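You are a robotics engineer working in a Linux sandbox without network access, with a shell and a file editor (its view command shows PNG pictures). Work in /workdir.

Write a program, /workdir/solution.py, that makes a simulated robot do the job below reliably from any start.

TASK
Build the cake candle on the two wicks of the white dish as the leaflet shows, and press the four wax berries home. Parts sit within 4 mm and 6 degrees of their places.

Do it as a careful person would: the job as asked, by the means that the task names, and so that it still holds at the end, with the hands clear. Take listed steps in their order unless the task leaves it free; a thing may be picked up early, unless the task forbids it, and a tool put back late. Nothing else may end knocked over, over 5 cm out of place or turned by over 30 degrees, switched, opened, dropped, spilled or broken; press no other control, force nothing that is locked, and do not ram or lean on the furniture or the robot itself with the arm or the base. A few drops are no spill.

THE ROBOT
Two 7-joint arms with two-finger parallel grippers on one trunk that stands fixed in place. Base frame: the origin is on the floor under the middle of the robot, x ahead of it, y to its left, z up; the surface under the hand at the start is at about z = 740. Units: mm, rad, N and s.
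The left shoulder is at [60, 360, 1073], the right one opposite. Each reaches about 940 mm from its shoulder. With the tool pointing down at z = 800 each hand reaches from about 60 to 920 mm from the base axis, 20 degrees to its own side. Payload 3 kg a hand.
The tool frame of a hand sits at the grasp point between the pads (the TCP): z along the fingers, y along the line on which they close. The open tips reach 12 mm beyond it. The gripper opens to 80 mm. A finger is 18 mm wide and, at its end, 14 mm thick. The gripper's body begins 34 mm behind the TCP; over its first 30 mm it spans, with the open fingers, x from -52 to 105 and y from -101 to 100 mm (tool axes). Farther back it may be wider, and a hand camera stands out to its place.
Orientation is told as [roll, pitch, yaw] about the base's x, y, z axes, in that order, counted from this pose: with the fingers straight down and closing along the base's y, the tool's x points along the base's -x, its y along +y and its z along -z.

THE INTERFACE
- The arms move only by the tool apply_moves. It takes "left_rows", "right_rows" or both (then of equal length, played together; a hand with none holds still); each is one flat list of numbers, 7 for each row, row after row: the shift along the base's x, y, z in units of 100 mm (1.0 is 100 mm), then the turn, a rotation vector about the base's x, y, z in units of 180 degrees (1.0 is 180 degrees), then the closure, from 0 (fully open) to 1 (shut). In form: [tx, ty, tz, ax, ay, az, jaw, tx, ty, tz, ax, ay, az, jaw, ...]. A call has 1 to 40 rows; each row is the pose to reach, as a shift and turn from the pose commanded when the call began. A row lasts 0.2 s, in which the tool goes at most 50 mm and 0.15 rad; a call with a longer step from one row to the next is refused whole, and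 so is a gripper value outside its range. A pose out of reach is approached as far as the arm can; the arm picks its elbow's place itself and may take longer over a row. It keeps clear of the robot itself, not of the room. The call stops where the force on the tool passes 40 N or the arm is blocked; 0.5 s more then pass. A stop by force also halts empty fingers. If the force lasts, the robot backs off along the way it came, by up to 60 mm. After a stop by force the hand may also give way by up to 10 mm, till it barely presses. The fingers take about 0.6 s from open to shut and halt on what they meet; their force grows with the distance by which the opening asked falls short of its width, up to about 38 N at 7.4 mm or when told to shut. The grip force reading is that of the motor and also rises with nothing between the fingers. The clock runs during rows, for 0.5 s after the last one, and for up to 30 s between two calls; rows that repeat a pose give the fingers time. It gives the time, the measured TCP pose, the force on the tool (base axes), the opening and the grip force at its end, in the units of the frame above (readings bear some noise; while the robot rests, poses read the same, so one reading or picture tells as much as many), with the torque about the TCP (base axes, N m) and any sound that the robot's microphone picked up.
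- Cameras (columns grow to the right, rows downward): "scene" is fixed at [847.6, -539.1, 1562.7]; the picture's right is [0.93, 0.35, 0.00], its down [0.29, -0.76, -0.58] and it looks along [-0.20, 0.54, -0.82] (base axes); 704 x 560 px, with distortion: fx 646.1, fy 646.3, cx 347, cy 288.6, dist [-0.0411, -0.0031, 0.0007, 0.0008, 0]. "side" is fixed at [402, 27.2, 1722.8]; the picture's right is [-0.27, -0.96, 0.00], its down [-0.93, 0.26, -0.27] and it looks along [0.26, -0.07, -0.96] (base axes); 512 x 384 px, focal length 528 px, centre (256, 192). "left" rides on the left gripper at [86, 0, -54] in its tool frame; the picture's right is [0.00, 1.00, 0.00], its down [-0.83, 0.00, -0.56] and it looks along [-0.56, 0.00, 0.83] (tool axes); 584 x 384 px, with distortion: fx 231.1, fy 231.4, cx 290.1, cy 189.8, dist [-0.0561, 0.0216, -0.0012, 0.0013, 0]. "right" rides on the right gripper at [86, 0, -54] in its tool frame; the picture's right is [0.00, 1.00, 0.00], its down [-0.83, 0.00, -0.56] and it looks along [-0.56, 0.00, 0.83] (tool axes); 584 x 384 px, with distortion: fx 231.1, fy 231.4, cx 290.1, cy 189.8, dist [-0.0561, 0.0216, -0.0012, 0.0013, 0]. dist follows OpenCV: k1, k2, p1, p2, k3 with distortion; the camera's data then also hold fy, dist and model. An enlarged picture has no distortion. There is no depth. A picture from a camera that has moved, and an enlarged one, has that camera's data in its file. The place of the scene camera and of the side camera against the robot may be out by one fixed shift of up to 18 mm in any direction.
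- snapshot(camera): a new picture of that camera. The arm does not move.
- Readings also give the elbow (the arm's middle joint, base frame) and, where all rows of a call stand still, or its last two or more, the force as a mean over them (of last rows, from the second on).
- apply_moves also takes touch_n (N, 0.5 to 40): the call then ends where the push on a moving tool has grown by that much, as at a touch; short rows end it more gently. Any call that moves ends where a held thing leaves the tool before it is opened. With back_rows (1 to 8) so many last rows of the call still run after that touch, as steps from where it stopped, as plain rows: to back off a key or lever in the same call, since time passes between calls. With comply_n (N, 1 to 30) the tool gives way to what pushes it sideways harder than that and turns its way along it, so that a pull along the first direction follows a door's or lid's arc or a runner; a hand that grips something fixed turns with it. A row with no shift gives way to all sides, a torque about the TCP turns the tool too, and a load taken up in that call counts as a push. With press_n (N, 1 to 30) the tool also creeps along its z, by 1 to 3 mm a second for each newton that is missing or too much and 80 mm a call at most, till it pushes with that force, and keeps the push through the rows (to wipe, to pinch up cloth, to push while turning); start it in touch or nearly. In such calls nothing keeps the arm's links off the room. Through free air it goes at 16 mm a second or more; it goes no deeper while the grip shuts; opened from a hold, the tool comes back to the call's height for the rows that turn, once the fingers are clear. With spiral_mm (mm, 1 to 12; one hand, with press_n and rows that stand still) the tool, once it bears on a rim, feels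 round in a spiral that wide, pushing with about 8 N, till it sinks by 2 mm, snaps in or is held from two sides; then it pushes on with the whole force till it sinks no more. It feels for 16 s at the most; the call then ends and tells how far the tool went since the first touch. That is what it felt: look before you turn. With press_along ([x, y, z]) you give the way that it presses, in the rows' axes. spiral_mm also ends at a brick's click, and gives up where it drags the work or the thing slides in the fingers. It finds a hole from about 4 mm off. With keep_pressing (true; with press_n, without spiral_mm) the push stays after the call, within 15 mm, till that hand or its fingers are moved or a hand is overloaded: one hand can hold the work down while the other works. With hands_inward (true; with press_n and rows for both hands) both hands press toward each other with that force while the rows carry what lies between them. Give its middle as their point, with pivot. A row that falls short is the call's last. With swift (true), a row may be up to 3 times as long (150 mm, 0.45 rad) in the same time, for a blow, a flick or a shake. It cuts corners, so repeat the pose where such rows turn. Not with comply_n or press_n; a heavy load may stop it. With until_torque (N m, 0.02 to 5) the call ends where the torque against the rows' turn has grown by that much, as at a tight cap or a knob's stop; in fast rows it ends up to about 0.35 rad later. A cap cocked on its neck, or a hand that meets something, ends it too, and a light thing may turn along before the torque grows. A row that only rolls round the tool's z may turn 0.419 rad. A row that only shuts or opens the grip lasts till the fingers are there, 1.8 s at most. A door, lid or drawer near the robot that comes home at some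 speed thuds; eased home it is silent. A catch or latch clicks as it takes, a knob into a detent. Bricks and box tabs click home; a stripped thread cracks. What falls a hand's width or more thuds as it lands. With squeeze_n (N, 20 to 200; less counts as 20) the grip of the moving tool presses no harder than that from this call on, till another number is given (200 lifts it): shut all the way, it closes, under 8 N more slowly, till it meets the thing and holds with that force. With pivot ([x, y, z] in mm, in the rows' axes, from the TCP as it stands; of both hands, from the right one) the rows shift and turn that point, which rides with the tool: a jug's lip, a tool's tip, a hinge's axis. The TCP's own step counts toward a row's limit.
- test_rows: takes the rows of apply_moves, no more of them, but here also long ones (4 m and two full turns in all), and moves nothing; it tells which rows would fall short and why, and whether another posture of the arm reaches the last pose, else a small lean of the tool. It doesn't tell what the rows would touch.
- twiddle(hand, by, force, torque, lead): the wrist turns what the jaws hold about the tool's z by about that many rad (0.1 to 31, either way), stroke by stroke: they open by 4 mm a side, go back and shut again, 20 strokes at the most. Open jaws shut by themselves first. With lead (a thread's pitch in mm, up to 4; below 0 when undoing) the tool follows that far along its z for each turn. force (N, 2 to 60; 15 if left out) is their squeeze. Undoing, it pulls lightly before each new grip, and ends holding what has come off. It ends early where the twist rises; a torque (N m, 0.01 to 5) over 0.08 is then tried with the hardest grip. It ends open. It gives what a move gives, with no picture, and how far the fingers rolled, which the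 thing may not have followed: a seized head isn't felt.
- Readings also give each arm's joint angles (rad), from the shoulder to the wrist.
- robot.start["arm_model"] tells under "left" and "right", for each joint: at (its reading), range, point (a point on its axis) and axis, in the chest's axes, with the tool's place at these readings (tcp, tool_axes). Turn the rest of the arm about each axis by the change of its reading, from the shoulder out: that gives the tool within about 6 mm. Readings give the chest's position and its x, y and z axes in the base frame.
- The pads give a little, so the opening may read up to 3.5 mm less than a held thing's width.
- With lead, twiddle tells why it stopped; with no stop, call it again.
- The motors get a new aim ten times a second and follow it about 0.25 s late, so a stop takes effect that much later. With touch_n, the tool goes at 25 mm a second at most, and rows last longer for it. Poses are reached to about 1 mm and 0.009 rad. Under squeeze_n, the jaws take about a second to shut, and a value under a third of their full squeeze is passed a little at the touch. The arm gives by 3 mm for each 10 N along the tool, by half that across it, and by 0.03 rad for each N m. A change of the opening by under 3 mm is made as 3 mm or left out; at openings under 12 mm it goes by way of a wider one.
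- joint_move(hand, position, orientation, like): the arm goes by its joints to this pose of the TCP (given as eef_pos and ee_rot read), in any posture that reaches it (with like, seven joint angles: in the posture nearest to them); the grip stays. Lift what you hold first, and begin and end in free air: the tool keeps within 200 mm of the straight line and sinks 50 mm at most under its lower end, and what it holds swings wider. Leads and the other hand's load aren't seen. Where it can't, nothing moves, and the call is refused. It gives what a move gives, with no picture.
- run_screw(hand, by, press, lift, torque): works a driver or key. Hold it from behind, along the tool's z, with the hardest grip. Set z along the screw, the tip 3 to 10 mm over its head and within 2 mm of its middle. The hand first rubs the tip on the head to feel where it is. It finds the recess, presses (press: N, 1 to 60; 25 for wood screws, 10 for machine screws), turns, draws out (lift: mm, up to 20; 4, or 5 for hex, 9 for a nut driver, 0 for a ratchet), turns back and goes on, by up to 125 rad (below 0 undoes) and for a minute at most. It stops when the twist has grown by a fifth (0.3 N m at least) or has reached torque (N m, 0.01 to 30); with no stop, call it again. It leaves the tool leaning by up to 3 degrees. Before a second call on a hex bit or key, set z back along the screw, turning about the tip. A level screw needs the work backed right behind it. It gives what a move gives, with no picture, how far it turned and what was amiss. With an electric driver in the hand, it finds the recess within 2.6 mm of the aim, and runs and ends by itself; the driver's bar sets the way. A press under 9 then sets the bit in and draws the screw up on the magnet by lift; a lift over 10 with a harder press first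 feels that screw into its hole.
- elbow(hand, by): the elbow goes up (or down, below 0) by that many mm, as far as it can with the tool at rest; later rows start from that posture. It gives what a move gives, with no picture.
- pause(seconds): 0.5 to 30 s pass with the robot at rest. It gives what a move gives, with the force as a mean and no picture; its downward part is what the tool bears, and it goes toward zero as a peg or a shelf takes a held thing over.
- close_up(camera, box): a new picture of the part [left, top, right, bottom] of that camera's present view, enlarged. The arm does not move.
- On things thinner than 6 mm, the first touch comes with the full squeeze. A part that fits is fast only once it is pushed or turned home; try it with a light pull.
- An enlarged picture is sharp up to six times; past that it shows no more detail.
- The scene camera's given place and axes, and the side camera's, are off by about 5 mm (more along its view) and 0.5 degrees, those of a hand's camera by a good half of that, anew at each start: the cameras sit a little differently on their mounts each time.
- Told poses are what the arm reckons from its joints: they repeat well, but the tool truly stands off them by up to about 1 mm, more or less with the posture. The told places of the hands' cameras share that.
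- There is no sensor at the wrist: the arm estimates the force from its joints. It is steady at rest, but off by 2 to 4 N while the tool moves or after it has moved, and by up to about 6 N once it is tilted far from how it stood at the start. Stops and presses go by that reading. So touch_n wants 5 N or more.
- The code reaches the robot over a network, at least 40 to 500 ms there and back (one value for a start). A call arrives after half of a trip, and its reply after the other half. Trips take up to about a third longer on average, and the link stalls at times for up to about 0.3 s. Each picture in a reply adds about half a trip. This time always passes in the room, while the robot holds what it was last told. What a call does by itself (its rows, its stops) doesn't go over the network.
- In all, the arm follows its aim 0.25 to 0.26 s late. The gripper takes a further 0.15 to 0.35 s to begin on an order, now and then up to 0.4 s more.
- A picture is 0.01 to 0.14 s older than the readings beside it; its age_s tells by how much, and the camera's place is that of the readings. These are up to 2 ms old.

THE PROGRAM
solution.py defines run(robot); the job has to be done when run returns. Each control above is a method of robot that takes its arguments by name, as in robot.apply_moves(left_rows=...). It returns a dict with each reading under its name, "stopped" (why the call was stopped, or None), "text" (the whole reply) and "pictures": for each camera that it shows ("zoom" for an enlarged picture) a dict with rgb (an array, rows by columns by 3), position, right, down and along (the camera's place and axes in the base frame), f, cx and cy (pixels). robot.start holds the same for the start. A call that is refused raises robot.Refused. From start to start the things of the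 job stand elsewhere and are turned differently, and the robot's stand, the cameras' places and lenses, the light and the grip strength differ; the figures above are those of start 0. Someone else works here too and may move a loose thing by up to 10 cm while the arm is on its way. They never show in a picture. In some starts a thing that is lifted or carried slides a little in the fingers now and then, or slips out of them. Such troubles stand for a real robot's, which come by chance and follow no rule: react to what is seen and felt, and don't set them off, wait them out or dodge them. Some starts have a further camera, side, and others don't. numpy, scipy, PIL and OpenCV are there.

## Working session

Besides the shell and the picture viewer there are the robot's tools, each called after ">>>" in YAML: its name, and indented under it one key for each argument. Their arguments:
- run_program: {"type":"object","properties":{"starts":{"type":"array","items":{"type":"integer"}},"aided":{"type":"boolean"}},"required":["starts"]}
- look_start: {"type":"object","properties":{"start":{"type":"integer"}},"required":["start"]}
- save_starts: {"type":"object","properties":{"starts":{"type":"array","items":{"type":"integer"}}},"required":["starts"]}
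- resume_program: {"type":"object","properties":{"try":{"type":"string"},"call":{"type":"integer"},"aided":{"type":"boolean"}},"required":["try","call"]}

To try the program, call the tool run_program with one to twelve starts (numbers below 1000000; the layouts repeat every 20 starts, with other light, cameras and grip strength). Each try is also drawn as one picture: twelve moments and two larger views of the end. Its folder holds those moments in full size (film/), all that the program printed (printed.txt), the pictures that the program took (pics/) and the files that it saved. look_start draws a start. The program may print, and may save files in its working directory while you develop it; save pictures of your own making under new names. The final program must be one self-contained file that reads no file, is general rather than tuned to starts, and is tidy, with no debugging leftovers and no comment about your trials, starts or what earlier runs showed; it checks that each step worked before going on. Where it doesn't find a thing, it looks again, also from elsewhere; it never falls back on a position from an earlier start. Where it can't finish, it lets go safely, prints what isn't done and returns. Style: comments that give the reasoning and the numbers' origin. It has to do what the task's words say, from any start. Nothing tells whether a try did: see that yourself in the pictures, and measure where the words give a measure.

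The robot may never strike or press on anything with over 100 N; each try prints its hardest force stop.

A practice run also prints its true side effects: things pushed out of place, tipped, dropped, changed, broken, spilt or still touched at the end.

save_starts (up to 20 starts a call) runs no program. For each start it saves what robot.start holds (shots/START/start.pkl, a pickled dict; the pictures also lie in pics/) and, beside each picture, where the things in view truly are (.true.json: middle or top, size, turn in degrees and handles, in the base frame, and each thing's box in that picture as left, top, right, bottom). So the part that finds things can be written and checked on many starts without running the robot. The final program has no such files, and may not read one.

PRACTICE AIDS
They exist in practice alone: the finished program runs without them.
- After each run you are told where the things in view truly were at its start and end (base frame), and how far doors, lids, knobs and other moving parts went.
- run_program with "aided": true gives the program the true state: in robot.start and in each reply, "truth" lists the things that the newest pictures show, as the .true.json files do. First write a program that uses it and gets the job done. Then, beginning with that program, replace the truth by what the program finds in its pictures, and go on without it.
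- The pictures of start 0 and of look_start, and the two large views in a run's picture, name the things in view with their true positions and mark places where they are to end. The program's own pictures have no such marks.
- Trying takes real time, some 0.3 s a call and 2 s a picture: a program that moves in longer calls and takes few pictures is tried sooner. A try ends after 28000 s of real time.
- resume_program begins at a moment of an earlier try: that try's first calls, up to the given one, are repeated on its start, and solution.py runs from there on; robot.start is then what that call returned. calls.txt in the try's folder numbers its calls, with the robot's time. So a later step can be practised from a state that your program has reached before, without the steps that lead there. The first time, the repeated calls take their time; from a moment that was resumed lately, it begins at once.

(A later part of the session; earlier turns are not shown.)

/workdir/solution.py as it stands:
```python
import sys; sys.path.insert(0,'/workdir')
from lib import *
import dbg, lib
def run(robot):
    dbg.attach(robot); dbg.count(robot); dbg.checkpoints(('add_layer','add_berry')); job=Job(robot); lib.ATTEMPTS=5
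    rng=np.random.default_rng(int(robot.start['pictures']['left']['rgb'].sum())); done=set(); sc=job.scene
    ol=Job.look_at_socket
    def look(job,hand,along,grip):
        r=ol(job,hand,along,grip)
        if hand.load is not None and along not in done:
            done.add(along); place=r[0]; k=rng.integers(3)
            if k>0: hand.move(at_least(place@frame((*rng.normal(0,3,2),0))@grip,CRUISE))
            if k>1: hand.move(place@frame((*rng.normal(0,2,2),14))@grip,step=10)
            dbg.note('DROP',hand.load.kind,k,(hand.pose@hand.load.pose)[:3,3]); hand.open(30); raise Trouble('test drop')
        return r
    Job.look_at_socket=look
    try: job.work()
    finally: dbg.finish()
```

>>> run_program:
  starts: [120,121,122,123]

```text
start 120: the program ran to its end; ended at 2234 s after 1411 calls; force stops 0; side effects: none; picture: runs/056_start120/film.png
truly, at the start (base frame, mm): wicked cake dish middle [635.0, -15.0, 787.0], turned -90.0 degrees; brown wax sponge middle [675.0, 143.0, 747.0], turned -164.0 degrees; wax cream layer middle [677.0, -152.0, 745.0], turned -174.0 degrees; pink wax sponge middle [466.0, -215.0, 747.0], turned -151.0 degrees; wax cream layer middle [454.0, -44.0, 745.0], turned -114.0 degrees; yellow wax sponge middle [527.0, 162.0, 747.0], turned 119.0 degrees; green wax icing middle [681.0, -266.0, 746.0], turned 72.0 degrees; wax strawberry middle [831.0, 9.0, 750.0], turned 8.0 degrees; wax blackberry middle [775.0, 61.0, 749.0], turned -116.0 degrees; wax blackberry middle [770.0, -211.0, 749.0], turned 177.0 degrees; wax strawberry middle [838.0, -196.0, 750.0], turned -179.0 degrees; unwicked tin middle [620.0, -408.0, 753.0], turned -90.0 degrees; unwicked tin middle [620.0, -500.0, 753.0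], turned -90.0 degrees; unwicked tin middle [712.0, -408.0, 753.0], turned -90.0 degrees; unwicked tin middle [712.0, -500.0, 753.0], turned -90.0 degrees; wick bar middle [817.0, -388.0, 745.0], turned 0.0 degrees
truly, at the end (base frame, mm): wicked cake dish middle [635.0, -15.0, 787.0], turned -90.0 degrees; brown wax sponge middle [636.0, -15.0, 756.0], turned 90.0 degrees; wax cream layer middle [635.0, -16.0, 768.0], turned 91.0 degrees; pink wax sponge middle [636.0, -14.0, 780.0], turned 90.0 degrees; wax cream layer middle [636.0, -15.0, 792.0], turned -89.0 degrees; yellow wax sponge middle [635.0, -16.0, 804.0], turned 90.0 degrees; green wax icing middle [635.0, -15.0, 816.0], turned 89.0 degrees; wax strawberry middle [635.0, -63.0, 829.0], turned 16.0 degrees; wax blackberry middle [635.0, -28.0, 827.0], turned 163.0 degrees; wax blackberry middle [635.0, -2.0, 827.0], turned 130.0 degrees; wax strawberry middle [636.0, 33.0, 829.0], turned -101.0 degrees; brown carton back bottom flap middle [486.0, 535.0, 750.0], turned to 0.0 degrees (shut 90.0, open 0.0); unwicked tin middle [620.0, -408.0, 753.0], turned -90.0 degrees; red tape gun middle [603.0, 326.0, 769.0], turned 0.0 degrees; brown carton back wall middle [570.0, 535.0, 750.0], turned to 178.0 degrees (shut 90.0, open 0.0); unwicked tin middle [620.0, -500.0, 753.0], turned -90.0 degrees
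truly, parts that move: brown carton right bottom flap turns from 90 (shut) to 0 (open) degrees: -0 at the start, -0 to -0 on the way, -0 at the end; brown carton back bottom flap turns from 90 (shut) to 0 (open) degrees: 0 at the start, 0 to 0 on the way, 0 at the end; brown carton right wall turns from 90 (shut) to 0 (open) degrees: 2 at the start, 2 to 2 on the way, 2 at the end; brown carton back wall turns from 90 (shut) to 0 (open) degrees: 178 at the start, 178 to 178 on the way, 178 at the end; brown carton back top flap turns from 90 (shut) to 0 (open) degrees: 0 at the start, 0 to 0 on the way, 0 at the end; brown carton right top flap turns from 90 (shut) to 0 (open) degrees: -0 at the start, -0 to -0 on the way, -0 at the end
Starting afresh: the left hand fell short by 0 mm and 0.00 rad (stopped in row 3 (left hand): the held thing left the tool; the commanded pose is now the measured one).
Starting afresh: test drop.
Starting afresh: the blackberry is not where it was.
Starting afresh: the blackberry is not where it was.
Starting afresh: the blackberry is not where it was.
Starting afresh: test drop.
Starting afresh: the left hand fell short by 0 mm and 0.00 rad (stopped in row 3 (left hand): the held thing left the tool; the commanded pose is now the measured one).
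Starting afresh: test drop.
Starting afresh: test drop.
The cake candle is built and its berries are home.

start 121: the program ran to its end; ended at 1672 s after 1146 calls; force stops 0; side effects: none; picture: runs/056_start121/film.png
truly, at the start (base frame, mm): wicked cake dish middle [691.0, -62.0, 787.0], turned -86.0 degrees; brown wax sponge middle [783.0, 109.0, 747.0], turned -153.0 degrees; wax cream layer middle [558.0, -184.0, 745.0], turned 162.0 degrees; pink wax sponge middle [504.0, -310.0, 747.0], turned -127.0 degrees; wax cream layer middle [533.0, -52.0, 745.0], turned 136.0 degrees; yellow wax sponge middle [543.0, 92.0, 747.0], turned 36.0 degrees; green wax icing middle [817.0, -283.0, 746.0], turned -61.0 degrees; wax strawberry middle [677.0, -184.0, 750.0], turned 92.0 degrees; wax blackberry middle [860.0, -15.0, 749.0], turned 172.0 degrees; wax blackberry middle [617.0, -117.0, 749.0], turned 67.0 degrees; wax strawberry middle [695.0, -276.0, 750.0], turned -172.0 degrees; unwicked tin middle [670.0, -458.0, 753.0], turned -90.0 degrees; unwicked tin middle [670.0, -550.0, 753.0], turned -90.0 degrees; unwicked tin middle [762.0, -458.0, 753.0], turned -90.0 degrees
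truly, at the end (base frame, mm): wicked cake dish middle [692.0, -62.0, 787.0], turned -86.0 degrees; brown wax sponge middle [692.0, -62.0, 756.0], turned 94.0 degrees; wax cream layer middle [692.0, -62.0, 792.0], turned -86.0 degrees; pink wax sponge middle [692.0, -62.0, 780.0], turned -87.0 degrees; wax cream layer middle [692.0, -63.0, 768.0], turned 94.0 degrees; yellow wax sponge middle [691.0, -62.0, 804.0], turned 93.0 degrees; green wax icing middle [693.0, -63.0, 816.0], turned -86.0 degrees; wax strawberry middle [696.0, -110.0, 829.0], turned -110.0 degrees; wax blackberry middle [692.0, -55.0, 833.0], turned -102.0 degrees; wax blackberry middle [693.0, -76.0, 827.0], turned 139.0 degrees; wax strawberry middle [689.0, -15.0, 829.0], turned -146.0 degrees; brown carton back bottom flap middle [536.0, 485.0, 750.0], turned to 0.0 degrees (shut 90.0, open 0.0); brown carton back wall middle [620.0, 485.0, 750.0], turned to 178.0 degrees (shut 90.0, open 0.0); unwicked tin middle [670.0, -458.0, 753.0], turned -90.0 degrees; brown carton front bottom flap middle [536.0, 615.0, 742.0], turned to 0.0 degrees (shut 90.0, open 0.0); red tape gun middle [653.0, 276.0, 769.0], turned 0.0 degrees
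truly, parts that move: brown carton back bottom flap turns from 90 (shut) to 0 (open) degrees: 0 at the start, 0 to 0 on the way, 0 at the end; brown carton right bottom flap turns from 90 (shut) to 0 (open) degrees: -0 at the start, -0 to -0 on the way, -0 at the end; brown carton back wall turns from 90 (shut) to 0 (open) degrees: 178 at the start, 178 to 178 on the way, 178 at the end; brown carton right wall turns from 90 (shut) to 0 (open) degrees: 2 at the start, 2 to 2 on the way, 2 at the end; brown carton back top flap turns from 90 (shut) to 0 (open) degrees: 0 at the start, 0 to 0 on the way, 0 at the end; brown carton right top flap turns from 90 (shut) to 0 (open) degrees: -0 at the start, -0 to -0 on the way, -0 at the end; brown carton front bottom flap turns from 90 (shut) to 0 (open) degrees: 0 at the start, 0 to 0 on the way, 0 at the end
Starting afresh: test drop.
Starting afresh: test drop.
Starting afresh: no blackberry shows.
Starting afresh: no blackberry shows.
Starting afresh: the blackberry is not where it was.
Starting afresh: no blackberry shows.
Starting afresh: test drop.
Starting afresh: test drop.
Not done: a blackberry.

start 122: the program ran to its end; ended at 1972 s after 1277 calls; force stops 0; side effects: none; picture: runs/056_start122/film.png
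truly, at the start (base frame, mm): wicked cake dish middle [651.0, 140.0, 787.0], turned -89.0 degrees; brown wax sponge middle [640.0, 327.0, 747.0], turned -171.0 degrees; wax cream layer middle [514.0, 35.0, 745.0], turned -163.0 degrees; pink wax sponge middle [435.0, -98.0, 747.0], turned 56.0 degrees; wax cream layer middle [524.0, 176.0, 745.0], turned -102.0 degrees; yellow wax sponge middle [479.0, 328.0, 747.0], turned -61.0 degrees; green wax icing middle [656.0, -113.0, 746.0], turned 6.0 degrees; wax strawberry middle [438.0, 201.0, 750.0], turned 108.0 degrees; wax blackberry middle [796.0, 76.0, 749.0], turned -13.0 degrees; wax blackberry middle [814.0, 277.0, 749.0], turned -3.0 degrees; wax strawberry middle [647.0, 0.0, 750.0], turned -34.0 degrees; unwicked tin middle [620.0, -258.0, 753.0], turned -90.0 degrees; red tape gun middle [604.0, 475.0, 769.0], turned 0.0 degrees; unwicked tin middle [712.0, -258.0, 753.0], turned -90.0 degrees; unwicked tin middle [620.0, -350.0, 753.0], turned -90.0 degrees; unwicked tin middle [712.0, -350.0, 753.0], turned -90.0 degrees
truly, at the end (base frame, mm): wicked cake dish middle [651.0, 140.0, 787.0], turned -88.0 degrees; brown wax sponge middle [651.0, 140.0, 756.0], turned 92.0 degrees; wax cream layer middle [651.0, 139.0, 792.0], turned 92.0 degrees; pink wax sponge middle [651.0, 140.0, 780.0], turned 91.0 degrees; wax cream layer middle [651.0, 141.0, 768.0], turned -88.0 degrees; yellow wax sponge middle [651.0, 140.0, 804.0], turned -89.0 degrees; green wax icing middle [651.0, 140.0, 817.0], turned -89.0 degrees; wax strawberry middle [650.0, 188.0, 829.0], turned 106.0 degrees; wax blackberry middle [651.0, 127.0, 827.0], turned 17.0 degrees; wax blackberry middle [651.0, 153.0, 827.0], turned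 135.0 degrees; wax strawberry middle [651.0, 92.0, 829.0], turned 92.0 degrees; red tape gun middle [604.0, 475.0, 769.0], turned 0.0 degrees; unwicked tin middle [620.0, -350.0, 753.0], turned -90.0 degrees; unwicked tin middle [620.0, -258.0, 753.0], turned -90.0 degrees; unwicked tin middle [712.0, -350.0, 753.0], turned -90.0 degrees; brown carton back bottom flap middle [486.0, 685.0, 750.0], turned to 0.0 degrees (shut 90.0, open 0.0)
truly, parts that move: brown carton right bottom flap turns from 90 (shut) to 0 (open) degrees: -0 at the start, -0 to -0 on the way, -0 at the end; brown carton back bottom flap turns from 90 (shut) to 0 (open) degrees: 0 at the start, 0 to 0 on the way, 0 at the end; brown carton back wall turns from 90 (shut) to 0 (open) degrees: 178 at the start, 178 to 178 on the way, 178 at the end; brown carton back top flap turns from 90 (shut) to 0 (open) degrees: 0 at the start, 0 to 0 on the way, 0 at the end; brown carton right wall turns from 90 (shut) to 0 (open) degrees: 2 at the start, 2 to 2 on the way, 2 at the end
Starting afresh: the brown is not where it was.
Starting afresh: test drop.
Starting afresh: test drop.
Starting afresh: test drop.
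Starting afresh: test drop.
Starting afresh: the strawberry is not where it was.
Starting afresh: the strawberry is not where it was.
The cake candle is built and its berries are home.

start 123: the program ran to its end; ended at 2049 s after 1229 calls; force stops 0; side effects: none; picture: runs/056_start123/film.png
truly, at the start (base frame, mm): wicked cake dish middle [604.0, 75.0, 787.0], turned -92.0 degrees; brown wax sponge middle [690.0, 266.0, 747.0], turned -77.0 degrees; wax cream layer middle [465.0, -36.0, 745.0], turned -3.0 degrees; pink wax sponge middle [445.0, -122.0, 747.0], turned -1.0 degrees; wax cream layer middle [476.0, 171.0, 745.0], turned 132.0 degrees; yellow wax sponge middle [430.0, 303.0, 747.0], turned 1.0 degrees; green wax icing middle [652.0, -76.0, 746.0], turned 172.0 degrees; wax strawberry middle [472.0, 233.0, 750.0], turned 77.0 degrees; wax blackberry middle [506.0, 28.0, 749.0], turned 179.0 degrees; wax blackberry middle [403.0, 39.0, 749.0], turned 131.0 degrees; wax strawberry middle [773.0, 74.0, 750.0], turned -12.0 degrees; unwicked tin middle [570.0, -308.0, 753.0], turned -90.0 degrees; red tape gun middle [554.0, 425.0, 769.0], turned 0.0 degrees; unwicked tin middle [662.0, -308.0, 753.0], turned -90.0 degrees; berry block middle [690.0, 85.0, 748.0], turned -90.0 degrees; unwicked tin middle [570.0, -400.0, 753.0], turned -90.0 degrees
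truly, at the end (base frame, mm): wicked cake dish middle [604.0, 74.0, 787.0], turned -92.0 degrees; brown wax sponge middle [605.0, 75.0, 756.0], turned -92.0 degrees; wax cream layer middle [604.0, 75.0, 792.0], turned -92.0 degrees; pink wax sponge middle [604.0, 75.0, 780.0], turned -92.0 degrees; wax cream layer middle [604.0, 74.0, 768.0], turned 88.0 degrees; yellow wax sponge middle [604.0, 73.0, 804.0], turned 88.0 degrees; green wax icing middle [604.0, 74.0, 816.0], turned 89.0 degrees; wax strawberry middle [605.0, 122.0, 829.0], turned 73.0 degrees; wax blackberry middle [603.0, 61.0, 827.0], turned -19.0 degrees; wax blackberry middle [604.0, 87.0, 827.0], turned 104.0 degrees; wax strawberry middle [602.0, 26.0, 829.0], turned -153.0 degrees; red tape gun middle [554.0, 425.0, 769.0], turned 0.0 degrees; unwicked tin middle [570.0, -400.0, 753.0], turned -90.0 degrees; unwicked tin middle [570.0, -308.0, 753.0], turned -90.0 degrees; unwicked tin middle [662.0, -400.0, 753.0], turned -90.0 degrees; brown carton right wall middle [520.0, 605.0, 744.0], turned to 2.0 degrees (shut 90.0, open 0.0)
truly, parts that move: brown carton right wall turns from 90 (shut) to 0 (open) degrees: 2 at the start, 2 to 2 on the way, 2 at the end; brown carton right bottom flap turns from 90 (shut) to 0 (open) degrees: -0 at the start, -0 to -0 on the way, -0 at the end; brown carton back wall turns from 90 (shut) to 0 (open) degrees: 178 at the start, 178 to 178 on the way, 178 at the end; brown carton back bottom flap turns from 90 (shut) to 0 (open) degrees: 0 at the start, 0 to 0 on the way, 0 at the end
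Starting afresh: the brown is not where it was.
Starting afresh: test drop.
Starting afresh: test drop.
Starting afresh: test drop.
Starting afresh: test drop.
Starting afresh: the left hand fell short by 65 mm and 1.26 rad (stopped in row 6 (left hand): the held thing left the tool; the commanded pose is now the measured one).
The cake candle is built and its berries are home.
```

```bash
cd /workdir; for s in 120 121 122 123; do echo == $s; awk '/DROP/{p=1} p' runs/056_start$s/notes.txt | grep -E 'DROP|TROUBLE|measure|grasp|STOP' | grep -v 'test drop' | cut -c1-100 | awk '/DROP/{n=0} {n++} n<8' ; done | sed 's/blackberry/bb/;s/strawberry/sb/' | cut -c1-88
```

```text
== 120
53 c323 DROP bb 1 [635.9 -29.9 874.2]
65 c362 measure bb [713.2 40.5 753.4] [2.81 0.10] 126.9 0.49
65 c362 TROUBLE the bb is not where it was
77 c400 measure bb [712.2 40.3 752.2] [1.92 0.03] 128.1 0.55
77 c400 TROUBLE the bb is not where it was
89 c439 measure bb [712.6 40.1 752.8] [2.59 0.03] 126.9 0.49
89 c439 TROUBLE the bb is not where it was
127 c667 DROP bb 0 [634.6 44.4 874.4]
139 c705 measure bb [634.4 44.0 839.4] [0.75 0.68] 8.67 0.85
139 c705 grasp left 4.00 False [634.5 44.0 843.9] [0.00 0.00 0.00] [9.88 91.9]
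141 c727 measure bb [466.5 3.55 753.3] [6.27 2.86] 84.7 0.92
141 c727 grasp left 4.75 False [467.6 5.50 757.2] [0.00 30.0 0.00] [18.7 2.34]
143 c756 measure bb [470.8 4.33 750.0] [7.73 0.57] 87.7 0.90
145 c768 measure bb [470.6 3.86 751.2] [1.26 0.01] 87.9 0.86
183 c1012 DROP sb 2 [634.9 -61.3 843.5]
195 c1050 measure sb [635.3 -63.5 832.8] [1.77 0.18] 1.74 0.98
195 c1050 grasp right 5.13 False [635.2 -63.5 841.8] [0.00 0.00 0.00] [7.78 89.8]
197 c1075 measure sb [466.2 9.50 750.7] [15.6 1.15] 100.3 0.99
199 c1084 measure sb [466.6 10.1 750.8] [0.67 0.00] 100.1 0.98
199 c1084 grasp right 0.04 True [464.1 12.2 754.8] [0.00 10.1 0.00] [30.0 1.41]
212 c1174 measure sb [838.5 -195.9 753.0] [2.87 0.06] 119.2 0.99
223 c1260 DROP sb 2 [631.6 30.7 843.7]
235 c1298 measure sb [612.9 115.0 750.7] [0.70 0.02] 120.2 0.91
235 c1298 grasp left 4.00 False [612.9 115.0 755.2] [0.00 0.00 0.00] [15.6 3.25]
237 c1322 measure sb [465.8 -1.96 751.1] [2.60 0.08] 117.4 0.99
237 c1322 grasp left 0.53 True [465.7 -7.63 756.6] [-0.00 27.4 0.00] [30.0 1.84]
== 121
41 c262 DROP bb 0 [695.1 -121.4 873.5]
53 c300 measure bb [694.8 -121.4 840.7] [1.49 0.10] 2.89 0.89
53 c300 grasp right 4.01 False [694.8 -121.4 845.2] [0.00 0.00 0.00] [11.2 93.2]
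55 c326 measure bb [527.9 34.0 751.3] [9.10 2.36] 85.8 0.98
57 c338 measure bb [527.0 34.0 750.5] [1.24 0.03] 87.6 0.89
57 c338 grasp right 0.03 True [528.2 36.0 755.1] [-0.00 -2.41 0.00] [30.0 2.75]
70 c437 measure bb [862.7 -16.0 752.8] [2.83 0.18] 87.9 0.98
83 c532 DROP bb 1 [691.2 -46.6 875.8]
93 c562 TROUBLE no bb shows
103 c586 TROUBLE no bb shows
115 c620 measure bb [692.1 -65.4 834.5] [2.47 0.26] 85.3 0.40
115 c620 TROUBLE the bb is not where it was
125 c648 TROUBLE no bb shows
137 c681 measure sb [677.1 -184.9 751.4] [0.79 0.04] 110.8 1.00
148 c772 DROP sb 2 [696.0 -114.4 844.3]
160 c810 measure sb [696.8 -104.0 835.7] [0.45 0.32] 40.2 0.99
160 c810 grasp right 4.00 False [696.8 -104.0 840.2] [0.00 0.00 0.00] [6.17 88.2]
162 c833 measure sb [526.9 43.6 752.8] [13.1 3.13] 53.8 0.99
164 c842 measure sb [526.8 46.1 750.9] [3.14 3.13] 120.3 0.98
166 c851 measure sb [526.9 46.4 750.8] [0.33 0.16] 117.4 0.98
166 c851 grasp right 0.53 True [526.6 52.1 756.3] [0.00 27.4 0.00] [30.0 1.51]
188 c1016 DROP sb 2 [692.8 -13.9 844.2]
200 c1054 measure sb [552.9 -3.55 751.6] [1.78 0.07] 100.6 0.98
200 c1054 grasp left 0.26 True [553.1 -7.10 757.0] [-0.00 10.6 0.00] [8.66 3.55]
== 122
56 c325 DROP bb 1 [646.0 126.5 874.6]
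68 c363 measure bb [644.8 127.1 840.8] [1.64 0.19] 7.64 0.62
68 c363 grasp left 4.04 False [644.8 127.1 845.3] [0.00 0.00 0.00] [8.86 93.3]
70 c389 measure bb [545.2 -30.6 750.5] [9.19 3.13] 87.2 0.91
72 c402 measure bb [545.6 -30.2 752.1] [1.66 0.01] 87.6 0.87
72 c402 grasp left 0.04 True [547.4 -31.7 756.7] [-0.00 -2.41 0.00] [30.0 4.32]
85 c492 measure bb [810.1 277.1 752.5] [3.34 0.32] 85.9 0.88
96 c578 DROP bb 0 [651.1 109.6 874.8]
108 c616 measure bb [642.6 91.9 832.3] [1.16 1.78] 81.4 0.79
110 c625 measure bb [643.2 92.7 833.1] [1.32 0.14] 89.0 0.60
110 c625 grasp left 0.53 True [642.2 90.6 840.7] [0.00 -0.99 0.00] [6.50 88.5]
123 c721 measure sb [648.3 -0.38 751.3] [1.40 0.03] 117.6 0.99
123 c721 grasp left 0.76 True [648.8 -6.24 756.7] [-0.00 17.6 0.00] [11.0 2.50]
132 c782 DROP sb 2 [653.3 91.9 844.3]
144 c821 measure sb [652.0 92.5 833.5] [1.77 0.07] 1.96 0.98
144 c821 grasp left 5.13 False [652.1 92.5 842.5] [0.00 0.00 0.00] [8.52 90.5]
146 c846 measure sb [538.9 -20.8 752.3] [13.8 1.45] 119.0 0.91
148 c855 measure sb [539.5 -19.8 751.8] [1.27 0.08] 117.2 0.98
148 c855 grasp right 0.44 True [542.3 -15.7 756.0] [-0.00 27.2 0.00] [30.0 1.20]
161 c947 measure sb [439.5 201.9 751.9] [1.69 0.03] 109.6 0.96
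170 c1008 DROP sb 1 [648.6 191.9 873.6]
182 c1047 measure sb [706.2 143.6 751.4] [4.73 0.57] 80.2 0.30
182 c1047 TROUBLE the sb is not where it was
194 c1086 measure sb [707.4 144.6 751.1] [3.13 0.63] 65.4 0.45
194 c1086 TROUBLE the sb is not where it was
206 c1124 measure sb [709.6 144.8 750.7] [1.41 0.26] 109.9 0.92
208 c1133 measure sb [709.2 144.6 752.0] [1.38 1.05] 51.1 0.90
== 123
55 c296 DROP bb 2 [603.8 58.1 844.6]
67 c335 measure bb [615.5 84.9 833.3] [1.96 1.27] 85.3 0.75
69 c347 measure bb [616.2 83.3 833.0] [1.80 0.05] 87.9 0.65
69 c347 grasp right 0.53 True [615.1 85.3 840.6] [-0.00 -2.09 0.00] [6.25 88.2]
82 c435 measure bb [404.4 36.4 751.3] [3.84 2.06] 87.8 0.94
84 c447 measure bb [404.0 37.3 750.5] [1.26 0.04] 88.9 0.84
84 c447 grasp left 0.54 True [407.0 33.9 754.4] [-0.00 8.87 0.00] [30.0 1.20]
93 c506 DROP bb 1 [605.1 84.6 873.2]
105 c545 measure bb [603.9 86.9 833.1] [1.06 1.05] 18.4 0.73
105 c545 grasp left 4.63 False [603.9 86.9 840.1] [0.00 0.00 0.00] [6.08 88.1]
107 c569 measure bb [464.6 -75.1 759.4] [0.93 0.24] 5.59 0.93
107 c569 grasp left 4.00 False [464.6 -75.1 763.9] [0.00 0.00 0.00] [30.0 11.9]
109 c591 measure bb [464.6 -78.6 749.8] [9.27 2.93] 87.8 0.84
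111 c600 measure bb [464.4 -78.8 750.1] [0.35 0.01] 87.3 0.82
137 c792 DROP sb 2 [602.7 19.2 844.4]
149 c831 measure sb [601.8 19.4 840.9] [0.74 0.05] 3.47 0.95
149 c831 grasp left 4.01 False [601.9 19.5 845.4] [0.00 0.00 0.00] [9.75 93.4]
151 c854 measure sb [450.5 -53.1 750.2] [12.1 2.71] 100.6 0.98
153 c863 measure sb [450.2 -52.9 750.5] [0.46 0.02] 100.2 0.97
153 c863 grasp left 0.28 True [452.3 -55.8 756.0] [-0.00 10.2 0.00] [30.0 2.56]
166 c962 measure sb [472.1 231.5 751.1] [1.07 0.00] 117.7 1.00
175 c1023 DROP sb 0 [603.3 77.5 872.6]
187 c1061 measure sb [603.2 74.2 849.4] [3.32 3.08] 5.27 0.93
187 c1061 grasp left 4.01 False [603.3 74.2 853.9] [0.00 0.00 0.00] [8.83 101.9]
189 c1086 measure sb [448.1 -53.7 751.1] [12.4 1.30] 112.9 0.97
191 c1095 measure sb [448.2 -54.6 751.0] [0.88 0.06] 109.7 0.97
191 c1095 grasp left 0.51 True [448.2 -59.4 755.7] [-0.00 9.69 0.00] [30.0 2.31]
191 c1103 STOP stopped in row 6 (left hand): the held thing left the tool; the commanded
```

```bash
cd /workdir; wc -l src/*.py; cat final.sh; cat build.sh; cat res.sh; ls runs | tail -20
```

```text
  156 src/a_base.py
  122 src/b_view.py
  230 src/c_hand.py
  207 src/d_fit.py
  264 src/e_find.py
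  144 src/f_scene.py
  741 src/g_job.py
 1864 total
#!/bin/bash
# Builds the self-contained solution.py: the sources less their note(...) lines.
cd /workdir; ./build.sh
{ grep -v -E '^\s*note\(' lib.py; printf '\n\ndef run(robot):\n    Job(robot).work()\n'; } > tmp/final.py
python -m py_compile tmp/final.py && cp tmp/final.py solution.py; grep -n 'note(' solution.py; wc -l solution.py
#!/bin/bash
cd /workdir; cat src/[a-z]_*.py > lib.py
#!/bin/bash
# res.sh RUN CALL 'python body'
cd /workdir; ./build.sh; python - "$@" <<'PY'
import sys
s=open('tmp/resume_tpl.py').read().replace('RUN',sys.argv[1]).replace('CALL',sys.argv[2]).replace('BODY',sys.argv[3] if len(sys.argv)>3 else 'job.work()')
open('solution.py','w').write(s)
PY
049_start87
049_start98
050_start81
050_start83
050_start87
050_start98
051_start114
051_start129
051_start98
052_start114
053_start115
053_start116
053_start117
053_start118
054_start116
055_start117
056_start120
056_start121
056_start122
056_start123
```

```bash
cd /workdir; cat src/a_base.py src/b_view.py src/c_hand.py
```

```text
"""Builds the cake candle: six wax layers on the dish's two wicks, then four berries.

Plan
  1. Both hand cameras survey the table; the same pictures calibrate their mounts.
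  2. Each layer is taken across its width, measured in the hand and lowered over the wicks.
  3. The berries lie on their sides. A hand takes one across its body, stands it on the other
     hand's fingers, takes it again from the tip, sets the peg in its socket and presses it home.
Every step is checked by sight or feel and is tried again when it did not work.

Units are mm, N and rad (degrees where a name or comment says so). A pose is a 4 x 4 matrix.
"""
from collections import Counter
from contextlib import suppress
from dataclasses import dataclass
from functools import cache, cached_property
from itertools import combinations, islice, product

import cv2
import numpy as np
from scipy import ndimage
from scipy.optimize import least_squares
from scipy.spatial import KDTree
from scipy.spatial.transform import Rotation

# ---------------------------------------------------------------------------------------------
# The parts. Sizes were measured in enlarged pictures from several sides.
# ---------------------------------------------------------------------------------------------
TABLE = 740.0
ORDER = ("brown", "cream", "pink", "cream", "yellow", "green")    # the leaflet's steps 2 to 7
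THICKNESS = {"brown": 14.0, "cream": 10.0, "pink": 14.0, "yellow": 14.0, "green": 11.0}
LAYER = (120.0, 50.0)
DISH = (162.0, 88.0)
DISH_TOP = 9.0
WICKS = (-30.0, 30.0)                  # along the dish; the layers' holes lie alike
WICK_TOP = 95.0
BLOCK = (172.0, 34.0, 16.0)            # the wooden berry block, only ever an obstacle here
BLOCK_PITCH = 44.0                     # from one of its four holes to the next
LEAFLET = (420.0, 193.0, 265.0)        # wide, deep and high
# The leaflet's step 8, with each socket's place along the icing.
SOCKETS = ((-13.0, "blackberry"), (13.0, "blackberry"), (-48.0, "strawberry"), (48.0, "strawberry"))
# A berry's radius along its axis, from the middle of its thick part (0) toward the tip.
BASE = -8.0                            # its flat base, from which the peg sticks out
PEG_END = BASE - 8.8
PEG = [(PEG_END, 1.8), (PEG_END + 1, 2.7), (BASE + 1, 2.7)]
PROFILE = {
    "blackberry": [(BASE, 7.2), (-5.5, 8.6), (-0.7, 9.2), (4, 8.6), (8.5, 6.4), (11.7, 2.0)],
    "strawberry": [(BASE, 7.3), (-4.7, 10.1), (-1, 10.25), (3, 9.8), (7, 7.9), (12.5, 4.9), (14.3, 3.2), (15, 1.0)],
}

# Colours as (log R/G, log B/G, log G), less those of the table's wood in the same picture:
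# that takes out the colour cast and the exposure. Each is a middle and a half range.
COLOUR = {
    "brown": ((0.19, 0.29, -0.80), (0.14, 0.21, 0.60)),
    "pink": ((0.27, 0.60, -0.15), (0.14, 0.16, 0.60)),
    "yellow": ((-0.02, -0.36, 0.10), (0.12, 0.21, 0.55)),
    "green": ((-0.43, 0.20, 0.15), (0.12, 0.11, 0.60)),
    "white": ((-0.18, 0.45, 0.35), (0.10, 0.15, 0.50)),
    "wood": ((0.01, 0.05, -0.20), (0.10, 0.24, 0.75)),
    "pad": ((-0.18, 0.40, -1.55), (0.22, 0.30, 0.85)),       # the black finger pads
    "mat": ((-0.35, 0.38, -0.15), (0.09, 0.11, 0.50)),     # the green table next to the wooden one
}
WOOD_HUE = np.array([0.17, -0.51])     # the wood's own log R/G and log B/G in white light

HANDS = ("left", "right")
UP = np.array([0.0, 0.0, 1.0])
inv = np.linalg.inv
norm = np.linalg.norm


class Trouble(Exception):
    """A step did not work out; it may be tried again."""


class NoRoom(Trouble):
    """No hand can get at a part where it lies."""


# ---------------------------------------------------------------------------------------------
# Geometry
# ---------------------------------------------------------------------------------------------
def unit(v):
    v = np.asarray(v, float)
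    return v / np.maximum(norm(v, axis=-1, keepdims=True), 1e-9)


def across(v, axis):
    """The direction of v's part at right angles to the unit vector axis."""
    return unit(v - axis * np.dot(v, axis))


def wrap(angle, period=2 * np.pi):
    return (angle + period / 2) % period - period / 2


def frame(position=(0, 0, 0), turn=(0, 0, 0)):
    pose = np.eye(4)
    pose[:3, :3] = cv2.Rodrigues(np.array(turn, float))[0]
    pose[:3, 3] = position
    return pose


def flat(x, y, z, yaw):
    return frame((x, y, z), (0, 0, yaw))


def axes(position, x, z):
    """The pose with this z axis whose x axis comes closest to x."""
    z = unit(z)
    x = across(np.asarray(x, float), z)
    pose = frame(position)
    pose[:3, :3] = np.c_[x, np.cross(z, x), z]
    return pose


def put(pose, points):
    return np.asarray(points, float) @ pose[:3, :3].T + pose[:3, 3]


def raised(pose, by):
    return frame((0, 0, by)) @ pose


def at_least(pose, z):
    return raised(pose, max(0.0, z - pose[2, 3]))


def yaw_of(pose):
    return np.arctan2(pose[1, 0], pose[0, 0])


def turn_of(pose):
    return Rotation.from_matrix(pose[:3, :3]).as_rotvec()


def gap(a, b):
    """Distance and angle between two poses."""
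    return norm(a[:3, 3] - b[:3, 3]), norm(turn_of(inv(a) @ b))


DOWN = np.diag([-1.0, 1.0, -1.0, 1.0])


def aim(position, yaw=0.0, pitch=0.0, roll=0.0):
    """A tool pose, in degrees from straight down. A positive pitch raises the camera's side."""
    yaw, pitch, roll = np.radians([yaw, pitch, roll])
    return flat(*position, yaw) @ frame(turn=(0, pitch, 0)) @ frame(turn=(roll, 0, 0)) @ DOWN


def yaw_and_lean(pose):
    """Splits a tool's orientation into a yaw and a lean (a rotation vector) that turns with it."""
    axis = np.cross(-UP, pose[:3, 2])
    lean = unit(axis) * np.arctan2(norm(axis), -pose[2, 2])
    yaw = yaw_of(frame(turn=-lean) @ pose @ DOWN)
    return yaw, put(flat(0, 0, 0, -yaw), lean)


# ---------------------------------------------------------------------------------------------
# Pictures
# ---------------------------------------------------------------------------------------------
def camera_pose(picture):
    return axes(picture["position"], picture["right"], picture["along"])


class View:
    """One picture of a hand's camera, with the pose and the opening that the hand had.

    The camera is placed by the hand's reading, not by its own told place: the two part by up to
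    2 mm with the posture, and the hand moves by the former. Solids before the view are not looked at.
    """

    def __init__(self, hand, picture, before=()):
        self.hand, self.before = hand, list(before)
        self.opening = hand.opening
        self.tool = hand.pose
        self.tools = {each: each.pose for each in hand.body.hands}
        self.focal = np.array([picture["f"], picture.get("fy", picture["f"])])
        self.centre = np.array([picture["cx"], picture["cy"]])
        self.dist = np.array(picture.get("dist", np.zeros(5)), float)
        self.rgb = picture["rgb"]
        self.image = cv2.GaussianBlur(self.rgb.astype(np.float32), (0, 0), 0.8)
        self.size = np.array(self.rgb.shape[1::-1])

    @property
    def pose(self):
        return self.tool @ self.hand.mount

    @property
    def eye(self):
        return self.pose[:3, 3]

    def pixels(self, points, pose=None):
        """Where points of the base frame show; those behind the camera land far outside."""
        local = put(inv(self.pose if pose is None else pose), points)
        xy = np.clip(local[..., :2] / np.maximum(local[..., 2:], 1e-3), -3, 3)
        if self.dist.any():
            k1, k2, p1, p2, _ = self.dist
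            x, y = xy[..., 0], xy[..., 1]
            r2 = np.minimum(x * x + y * y, 3.0)      # the polynomial only holds within the picture
            gain = 1 + k1 * r2 + k2 * r2 * r2
            xy = np.stack([x * gain + 2 * p1 * x * y + p2 * (r2 + 2 * x * x),
                           y * gain + p1 * (r2 + 2 * y * y) + 2 * p2 * x * y], -1)
        return xy * self.focal + self.centre

    def shows(self, points):
        pixels = self.pixels(points)
        return np.all((pixels > 0) & (pixels < self.size), -1)

    def rays(self, pixels):
        xy = (np.asarray(pixels, float).reshape(-1, 1, 2) - self.centre) / self.focal
        xy = cv2.undistortPoints(xy, np.eye(3), self.dist)[:, 0]
        return unit(np.c_[xy, np.ones(len(xy))]) @ self.pose[:3, :3].T

    def on_plane(self, pixels, z):
        rays = self.rays(pixels)
        return self.eye + rays * (z - self.eye[2]) / np.minimum(rays[:, 2:], -1e-3)

    def scale(self, points):
        """Pixels per mm at these points."""
        return self.focal[0] / np.maximum(put(inv(self.pose), points)[..., 2], 1.0)

    def sample(self, pixels, image=None):
        image = self.image if image is None else image
        grid = np.asarray(pixels, np.float32).reshape(len(pixels), -1, 2)
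        values = cv2.remap(image, grid, None, cv2.INTER_LINEAR)
        return values.reshape(np.shape(pixels)[:-1] + image.shape[2:])

    def covered(self, solids):
        """The mask of the picture that these convex solids (each a set of points) hide."""
        mask = np.zeros(self.size[::-1], np.uint8)
        for points in solids:
            hull = cv2.convexHull(np.round(self.pixels(points)).astype(np.int32))
            cv2.fillConvexPoly(mask, hull, 1)
        return mask

    def clear(self, solids=(), margin=1.0):
        """The mask of what is hidden neither by the hand itself nor by these solids."""
        own = [put(self.tool, corners(box, margin)) for box in hand_boxes(self.opening)[:7]]      # fingers and palm
        mask = 1 - self.covered(own + self.before + list(solids))
        mask[[0, 1, -2, -1]] = mask[:, [0, 1, -2, -1]] = 0
        return mask

    def logs(self):
        """Log R/G, log B/G and log G of each pixel. The 3 calms the grain in the dark."""
        red, green, blue = np.moveaxis(np.log(self.image + 3), 2, 0)
        return np.dstack([red - green, blue - green, green])

    def wood(self):
        """The wood's colour: the median of the yellow-brown pixels, far the most of the table."""
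        logs = self.logs()[::3, ::3].reshape(-1, 3)
        hue = WOOD_HUE if self.hand.wood is None else self.hand.wood[:2]
        woody = np.all(np.abs(logs[:, :2] - hue) < (0.12, 0.22), 1)
        if woody.mean() < 0.05 and self.hand.wood is not None:
            return self.hand.wood
        return np.median(logs[woody] if woody.any() else logs, 0)

    @cached_property
    def colours(self):
        """Each pixel's colour in the terms of COLOUR."""
        return self.logs() - np.r_[self.hand.wood[:2], self.wood()[2]].astype(np.float32)

    def mask(self, kind):
        """The pixels that have the colour of this kind of thing."""
        if kind in PROFILE:            # berries are dark in green and lean to magenta, like nothing near them
            red, blue = self.colours[..., 0] + WOOD_HUE[0], self.colours[..., 1] + WOOD_HUE[1]
            # Near sure pixels the test is milder: blur mixes a thin peg with what lies behind it, and
            # a strawberry's rim mirrors the table over some 3 mm.
            if kind == "strawberry":
                sure, maybe = (red > 0.65) & (blue > -0.35), (red > 0.55) & (blue < red - 0.55)
                near = self.focal[0] / 45
            else:
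                sure = (red + blue > 0.33) & (blue > 0.08) & (red < 0.65) & (blue > red - 0.25)
                maybe = (red + blue > 0.03) & (blue > red - 0.38) & (red > 0.1) & (self.colours[..., 2] < -0.3)
                near = 8
            return sure | (maybe & (cv2.dilate(sure.astype(np.uint8), np.ones((2 * int(near) + 1,) * 2)) > 0))
        middle, spread = COLOUR["white" if kind in ("cream", "dish") else kind]
        return np.all(np.abs(self.colours - middle) < spread, -1)


# ---------------------------------------------------------------------------------------------
# The hands
# ---------------------------------------------------------------------------------------------
FINGER_TIP = 12.0                      # beyond the TCP
FINGER_HALF = 9.0                      # half a finger's width
NO_LIMIT = {"squeeze_n": 200}          # under a limit the jaws creep and may end 3 mm off the opening asked


def hand_boxes(opening):
    """The hand as boxes (x, y and z ranges) in the tool frame, as the other hand's camera measured it."""
    finger = [((-9, 9), (0, 14.5), (-6, FINGER_TIP)), ((-10, 10), (6, 20), (-15, -6)), ((-11, 11), (8, 26), (-34, -15))]
    boxes = [(x, sorted(side * (opening / 2 + np.array(y))), z) for side in (1, -1) for x, y, z in finger]
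    return np.array(boxes + [
        ((-19, 19), (-101, 101), (-100, -34)),                                             # palm
        ((-28, 28), (-101, 101), (-104, -66)), ((-33, 33), (-50, 50), (-106, -58)),        # its thicker back
        ((-52, -29), (-17, 17), (-81, -44)),                                               # box on its back
        ((72, 105), (-14, 14), (-81, -47)), ((25, 90), (-14, 14), (-100, -72)),            # camera, stalk
        ((-45, 45), (-45, 45), (-240, -106)), ((-80, -40), (40, 80), (-140, -106))], float)    # wrist, knob


def corners(box, margin=0.0):
    return np.array(list(product(*(np.asarray(box) + (-margin, margin)))))


def around(point, radius):
    return point + corners([(-radius, radius)] * 3) * 0.75


class Hand:
    """One arm with its gripper and camera."""

    SHOULDER = np.array([60.0, 360.0, 1073.0])
    WRIST_RANGE = (-3.648, 2.077)      # of the last joint

    def __init__(self, body, name):
        self.body, self.name = body, name
        self.side = 1 if name == "left" else -1
        self.shoulder = self.SHOULDER * (1, self.side, 1)
        self.closure = 0.0
        self.load = None               # the Part that it holds, with its pose in the tool frame
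        picture = body.robot.start["pictures"][name]
        self.told_mount = inv(self.pose) @ camera_pose(picture)
        self.mount = self.told_mount
        self.wood = None
        self.first_angles = self.reading("joint angles")
        self.first_view = View(self, picture)

    def reading(self, key):
        return np.array(self.body.state[f"{self.name}_{key}"], float)

    @property
    def pose(self):
        roll, pitch, yaw = np.degrees(self.reading("ee_rot"))
        return aim(self.reading("eef_pos"), yaw, pitch, roll)

    @property
    def opening(self):
        return float(self.reading("gripper_width"))

    def posture(self, pose):
        """Spare reach, wrist bend and last joint angle at a pose, with the elbow up.

        From the arm's model: the wrist lies 207 behind the TCP and 88 aside; shoulder to elbow
        is 327 and elbow to wrist 393, and the forearm's axis is 0.21 rad steeper than that line.
        """
        z = pose[:3, 2]
        behind = pose[:3, 3] - 207 * z
        aside = across((self.shoulder - behind) * (1, 1, 0), z)
        for _ in range(4):
            line = behind + 88 * aside - self.shoulder
            length = norm(line)
            slope = np.arccos(np.clip((393 ** 2 + length ** 2 - 327 ** 2) / (2 * 393 * length), -1, 1)) + 0.21
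            forearm = unit(line) * np.cos(slope) - across(UP, unit(line)) * np.sin(slope)
            aside = unit(aside - 2 * across(forearm, z))
        middle = np.mean(self.WRIST_RANGE)
        last = self.side * np.arctan2(aside @ pose[:3, 1], aside @ pose[:3, 0])
        return 719 - length, np.arccos(forearm @ z), middle + wrap(last - middle)

    def strain(self, pose):
        """0 for an easy pose, about 1 at the arm's limits, infinite beyond them."""
        spare, bend, last = self.posture(pose)
        room = min(last - self.WRIST_RANGE[0], self.WRIST_RANGE[1] - last)
        if spare < 4 or room < 0.06 or bend < 0.1:
            return np.inf
        return max(0, 1 - spare / 40) + max(0, 1 - room / 0.5) + max(0, 1 - bend / 0.45)

    def full_yaw(self, pose, last):
        """The tool's yaw, counted on through full turns as the last joint's angle has it."""
        outward = pose[:2, 3] - self.shoulder[:2]
        expected = np.arctan2(outward[1], outward[0]) + self.side * last
        return expected + wrap(yaw_and_lean(pose)[0] - expected)

    def path(self, targets, step=40.0, turn=0.13):
        """Poses along straight lines through the targets, turning the way the wrist can."""
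        poses, start = [], self.pose
        yaw, lean = self.full_yaw(start, self.reading("joint angles")[6]), yaw_and_lean(start)[1]
        for end in targets:
            distance, angle = gap(start, end)
            new_yaw, new_lean = yaw_and_lean(end)
            new_yaw = yaw + wrap(new_yaw - yaw) if angle < 0.3 else self.full_yaw(end, self.posture(end)[2])
            count = int(max(distance / step, (abs(new_yaw - yaw) + norm(new_lean - lean)) / turn)) + 1
            for part in np.arange(1, count + 1) / count:
                position = start[:3, 3] + part * (end[:3, 3] - start[:3, 3])
                poses.append(flat(*position, yaw + part * (new_yaw - yaw)) @ frame(turn=lean + part * (new_lean - lean)) @ DOWN)
            start, yaw, lean = end, new_yaw, new_lean
        return poses

    def rows(self, poses):
        here, rows, last = self.pose, [], np.zeros(3)
        for pose in poses:
            turn = turn_of(pose @ inv(here))
            last = min(turn, turn - 2 * np.pi * unit(turn), key=lambda way: norm(way - last))    # on past half a turn
            rows += [*(pose[:3, 3] - here[:3, 3]) / 100, *last / np.pi, self.closure]
        return {f"{self.name}_rows": [float(value) for value in rows]}

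    def play(self, poses, **options):
        """Runs through the poses, under half a turn to a call; returns why it stopped, or None."""
        for first in range(0, len(poses), 22):
            stopped = self.body.call("apply_moves", **self.rows(poses[first:first + 22]), **options)
            if stopped:
                return stopped
        return None

    def can(self, *targets):
        """Whether the robot itself expects to get through these poses from where the hand is."""
        try:
            return "in reach" in self.body.robot.test_rows(**self.rows(self.path(targets, 150, 0.7)))["text"]
        except self.body.robot.Refused:
            return False

    def move(self, *targets, step=40.0, opening=None):
        """A move through free air, which has to arrive."""
        if opening is not None:
            self.closure = 1 - opening / 80
        poses = self.path(targets, step)
        stopped = self.play(poses, **({} if opening is None else NO_LIMIT))
        for _ in range(2):
            # The arm may stall where its wrist has to swing round, and a move out of a touch first unbends it.
            stalled = stopped and "blocked" in stopped and norm(self.reading("wrist_force")) < 10
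            if stalled or not stopped and gap(self.pose, targets[-1])[0] > 2.5:
                reached = np.argmin([np.dot(gap(self.pose, pose), (1, 300)) for pose in poses])
                stopped = self.play(self.path(poses[reached:], step))
        distance, angle = gap(self.pose, targets[-1])
        if stopped or distance > 4 or angle > 0.04:
            raise Trouble(f"the {self.name} hand fell short by {distance:.0f} mm and {angle:.2f} rad ({stopped})")

    def untwist(self):
        """Goes back to the start's posture. Left alone, the joints wander toward their limits."""
        if np.abs(self.reading("joint angles") - self.first_angles)[:5].max() > 0.8:
            with suppress(Trouble):
                self.body.call("joint_move", hand=self.name, position=self.reading("eef_pos").tolist(),
                               orientation=self.reading("ee_rot").tolist(), like=self.first_angles.tolist())
            note('untwist', self.name, self.reading("joint angles"), self.body.state["stopped"])

    def is_holding(self):
        """Jaws that lose what they hold shut to under 1 mm; a berry is the thinnest load."""
        return self.load is not None and self.opening > 12

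    def settle(self, target, within=0.5):
        """The joints stick and slip by about 1 mm, so a move is repeated till it ends close, above all sideways."""
        for attempt in range(7):
            miss = norm((self.pose[:3, 3] - target[:3, 3]) * (1, 1, 0.5))
            if miss < within + 0.04 * attempt and gap(self.pose, target)[1] < 0.01:
                return
            self.move(target, step=15)

    def feel(self, target, force=7.0, step=3.0):
        """Goes toward the target until it touches something; returns how far it stayed short.

        A stop takes effect 0.25 s late, so the last 8 mm, where a touch is expected, go slowly.
        """
        direction = unit(target[:3, 3] - self.pose[:3, 3])
        far = [pose for pose in self.path([target], step) if gap(pose, target)[0] > 8]
        near = [pose for pose in self.path([target], 1.5) if gap(pose, target)[0] <= 8]
        self.play(far + near, touch_n=force)
        return float((target[:3, 3] - self.pose[:3, 3]) @ direction)

    def open(self, opening):
        self.closure, self.load = 1 - opening / 80, None
        self.play([self.pose], **NO_LIMIT)
        self.body.call("pause", seconds=0.5)       # the fingers may begin that late

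    def shut(self, force):
        self.closure = 1.0
        self.play([self.pose], squeeze_n=force)
        self.body.call("pause", seconds=0.5)

    def finger_tips(self):
        return [put(self.pose, corners(box, 1)) for box in hand_boxes(self.opening)[[0, 3]]]

    def snapshot(self):
        return View(self, self.body.robot.snapshot(camera=self.name)["pictures"][self.name])

    def close_up(self, points, before=()):
        """An enlarged picture of the part of the view that holds these points, with solids before them."""
        whole = self.first_view
        pixels = whole.pixels(points, self.pose @ self.mount)
        middle, half = (pixels.max(0) + pixels.min(0)) / 2, np.maximum(np.ptp(pixels, axis=0) / 2 + 4, 32)
        low, high = np.maximum(middle - half, 0), np.minimum(middle + half, whole.size)
        if np.any(high - low < 16):
            raise Trouble(f"the {self.name} camera does not face what it should look at")
        reply = self.body.robot.close_up(camera=self.name, box=[int(v) for v in (*low, *high)])
        return View(self, reply["pictures"]["zoom"], before)

    def facing(self, point, distance, yaw, pitch):
        """The tool pose whose camera has the point in the middle of its picture."""
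        pose = aim((0, 0, 0), yaw, pitch)
        return frame(point - put(pose @ self.mount, (0, 0, distance))) @ pose


class Body:
    """The robot with its latest readings."""

    def __init__(self, robot):
        self.robot, self.state, self.hands = robot, robot.start, []
        self.hands = [Hand(self, name) for name in HANDS]
        self.snapped = False           # whether the microphone has heard a snap since this was last reset

    def call(self, control, **arguments):
        try:
            self.state = getattr(self.robot, control)(**arguments)
        except self.robot.Refused as refusal:
            raise Trouble(f"{control} was refused: {refusal}") from refusal
        self.snapped |= "snap" in str(self.state.get("heard"))
        return self.state["stopped"]

    def other(self, hand):
        return self.hands[1 - self.hands.index(hand)]
```

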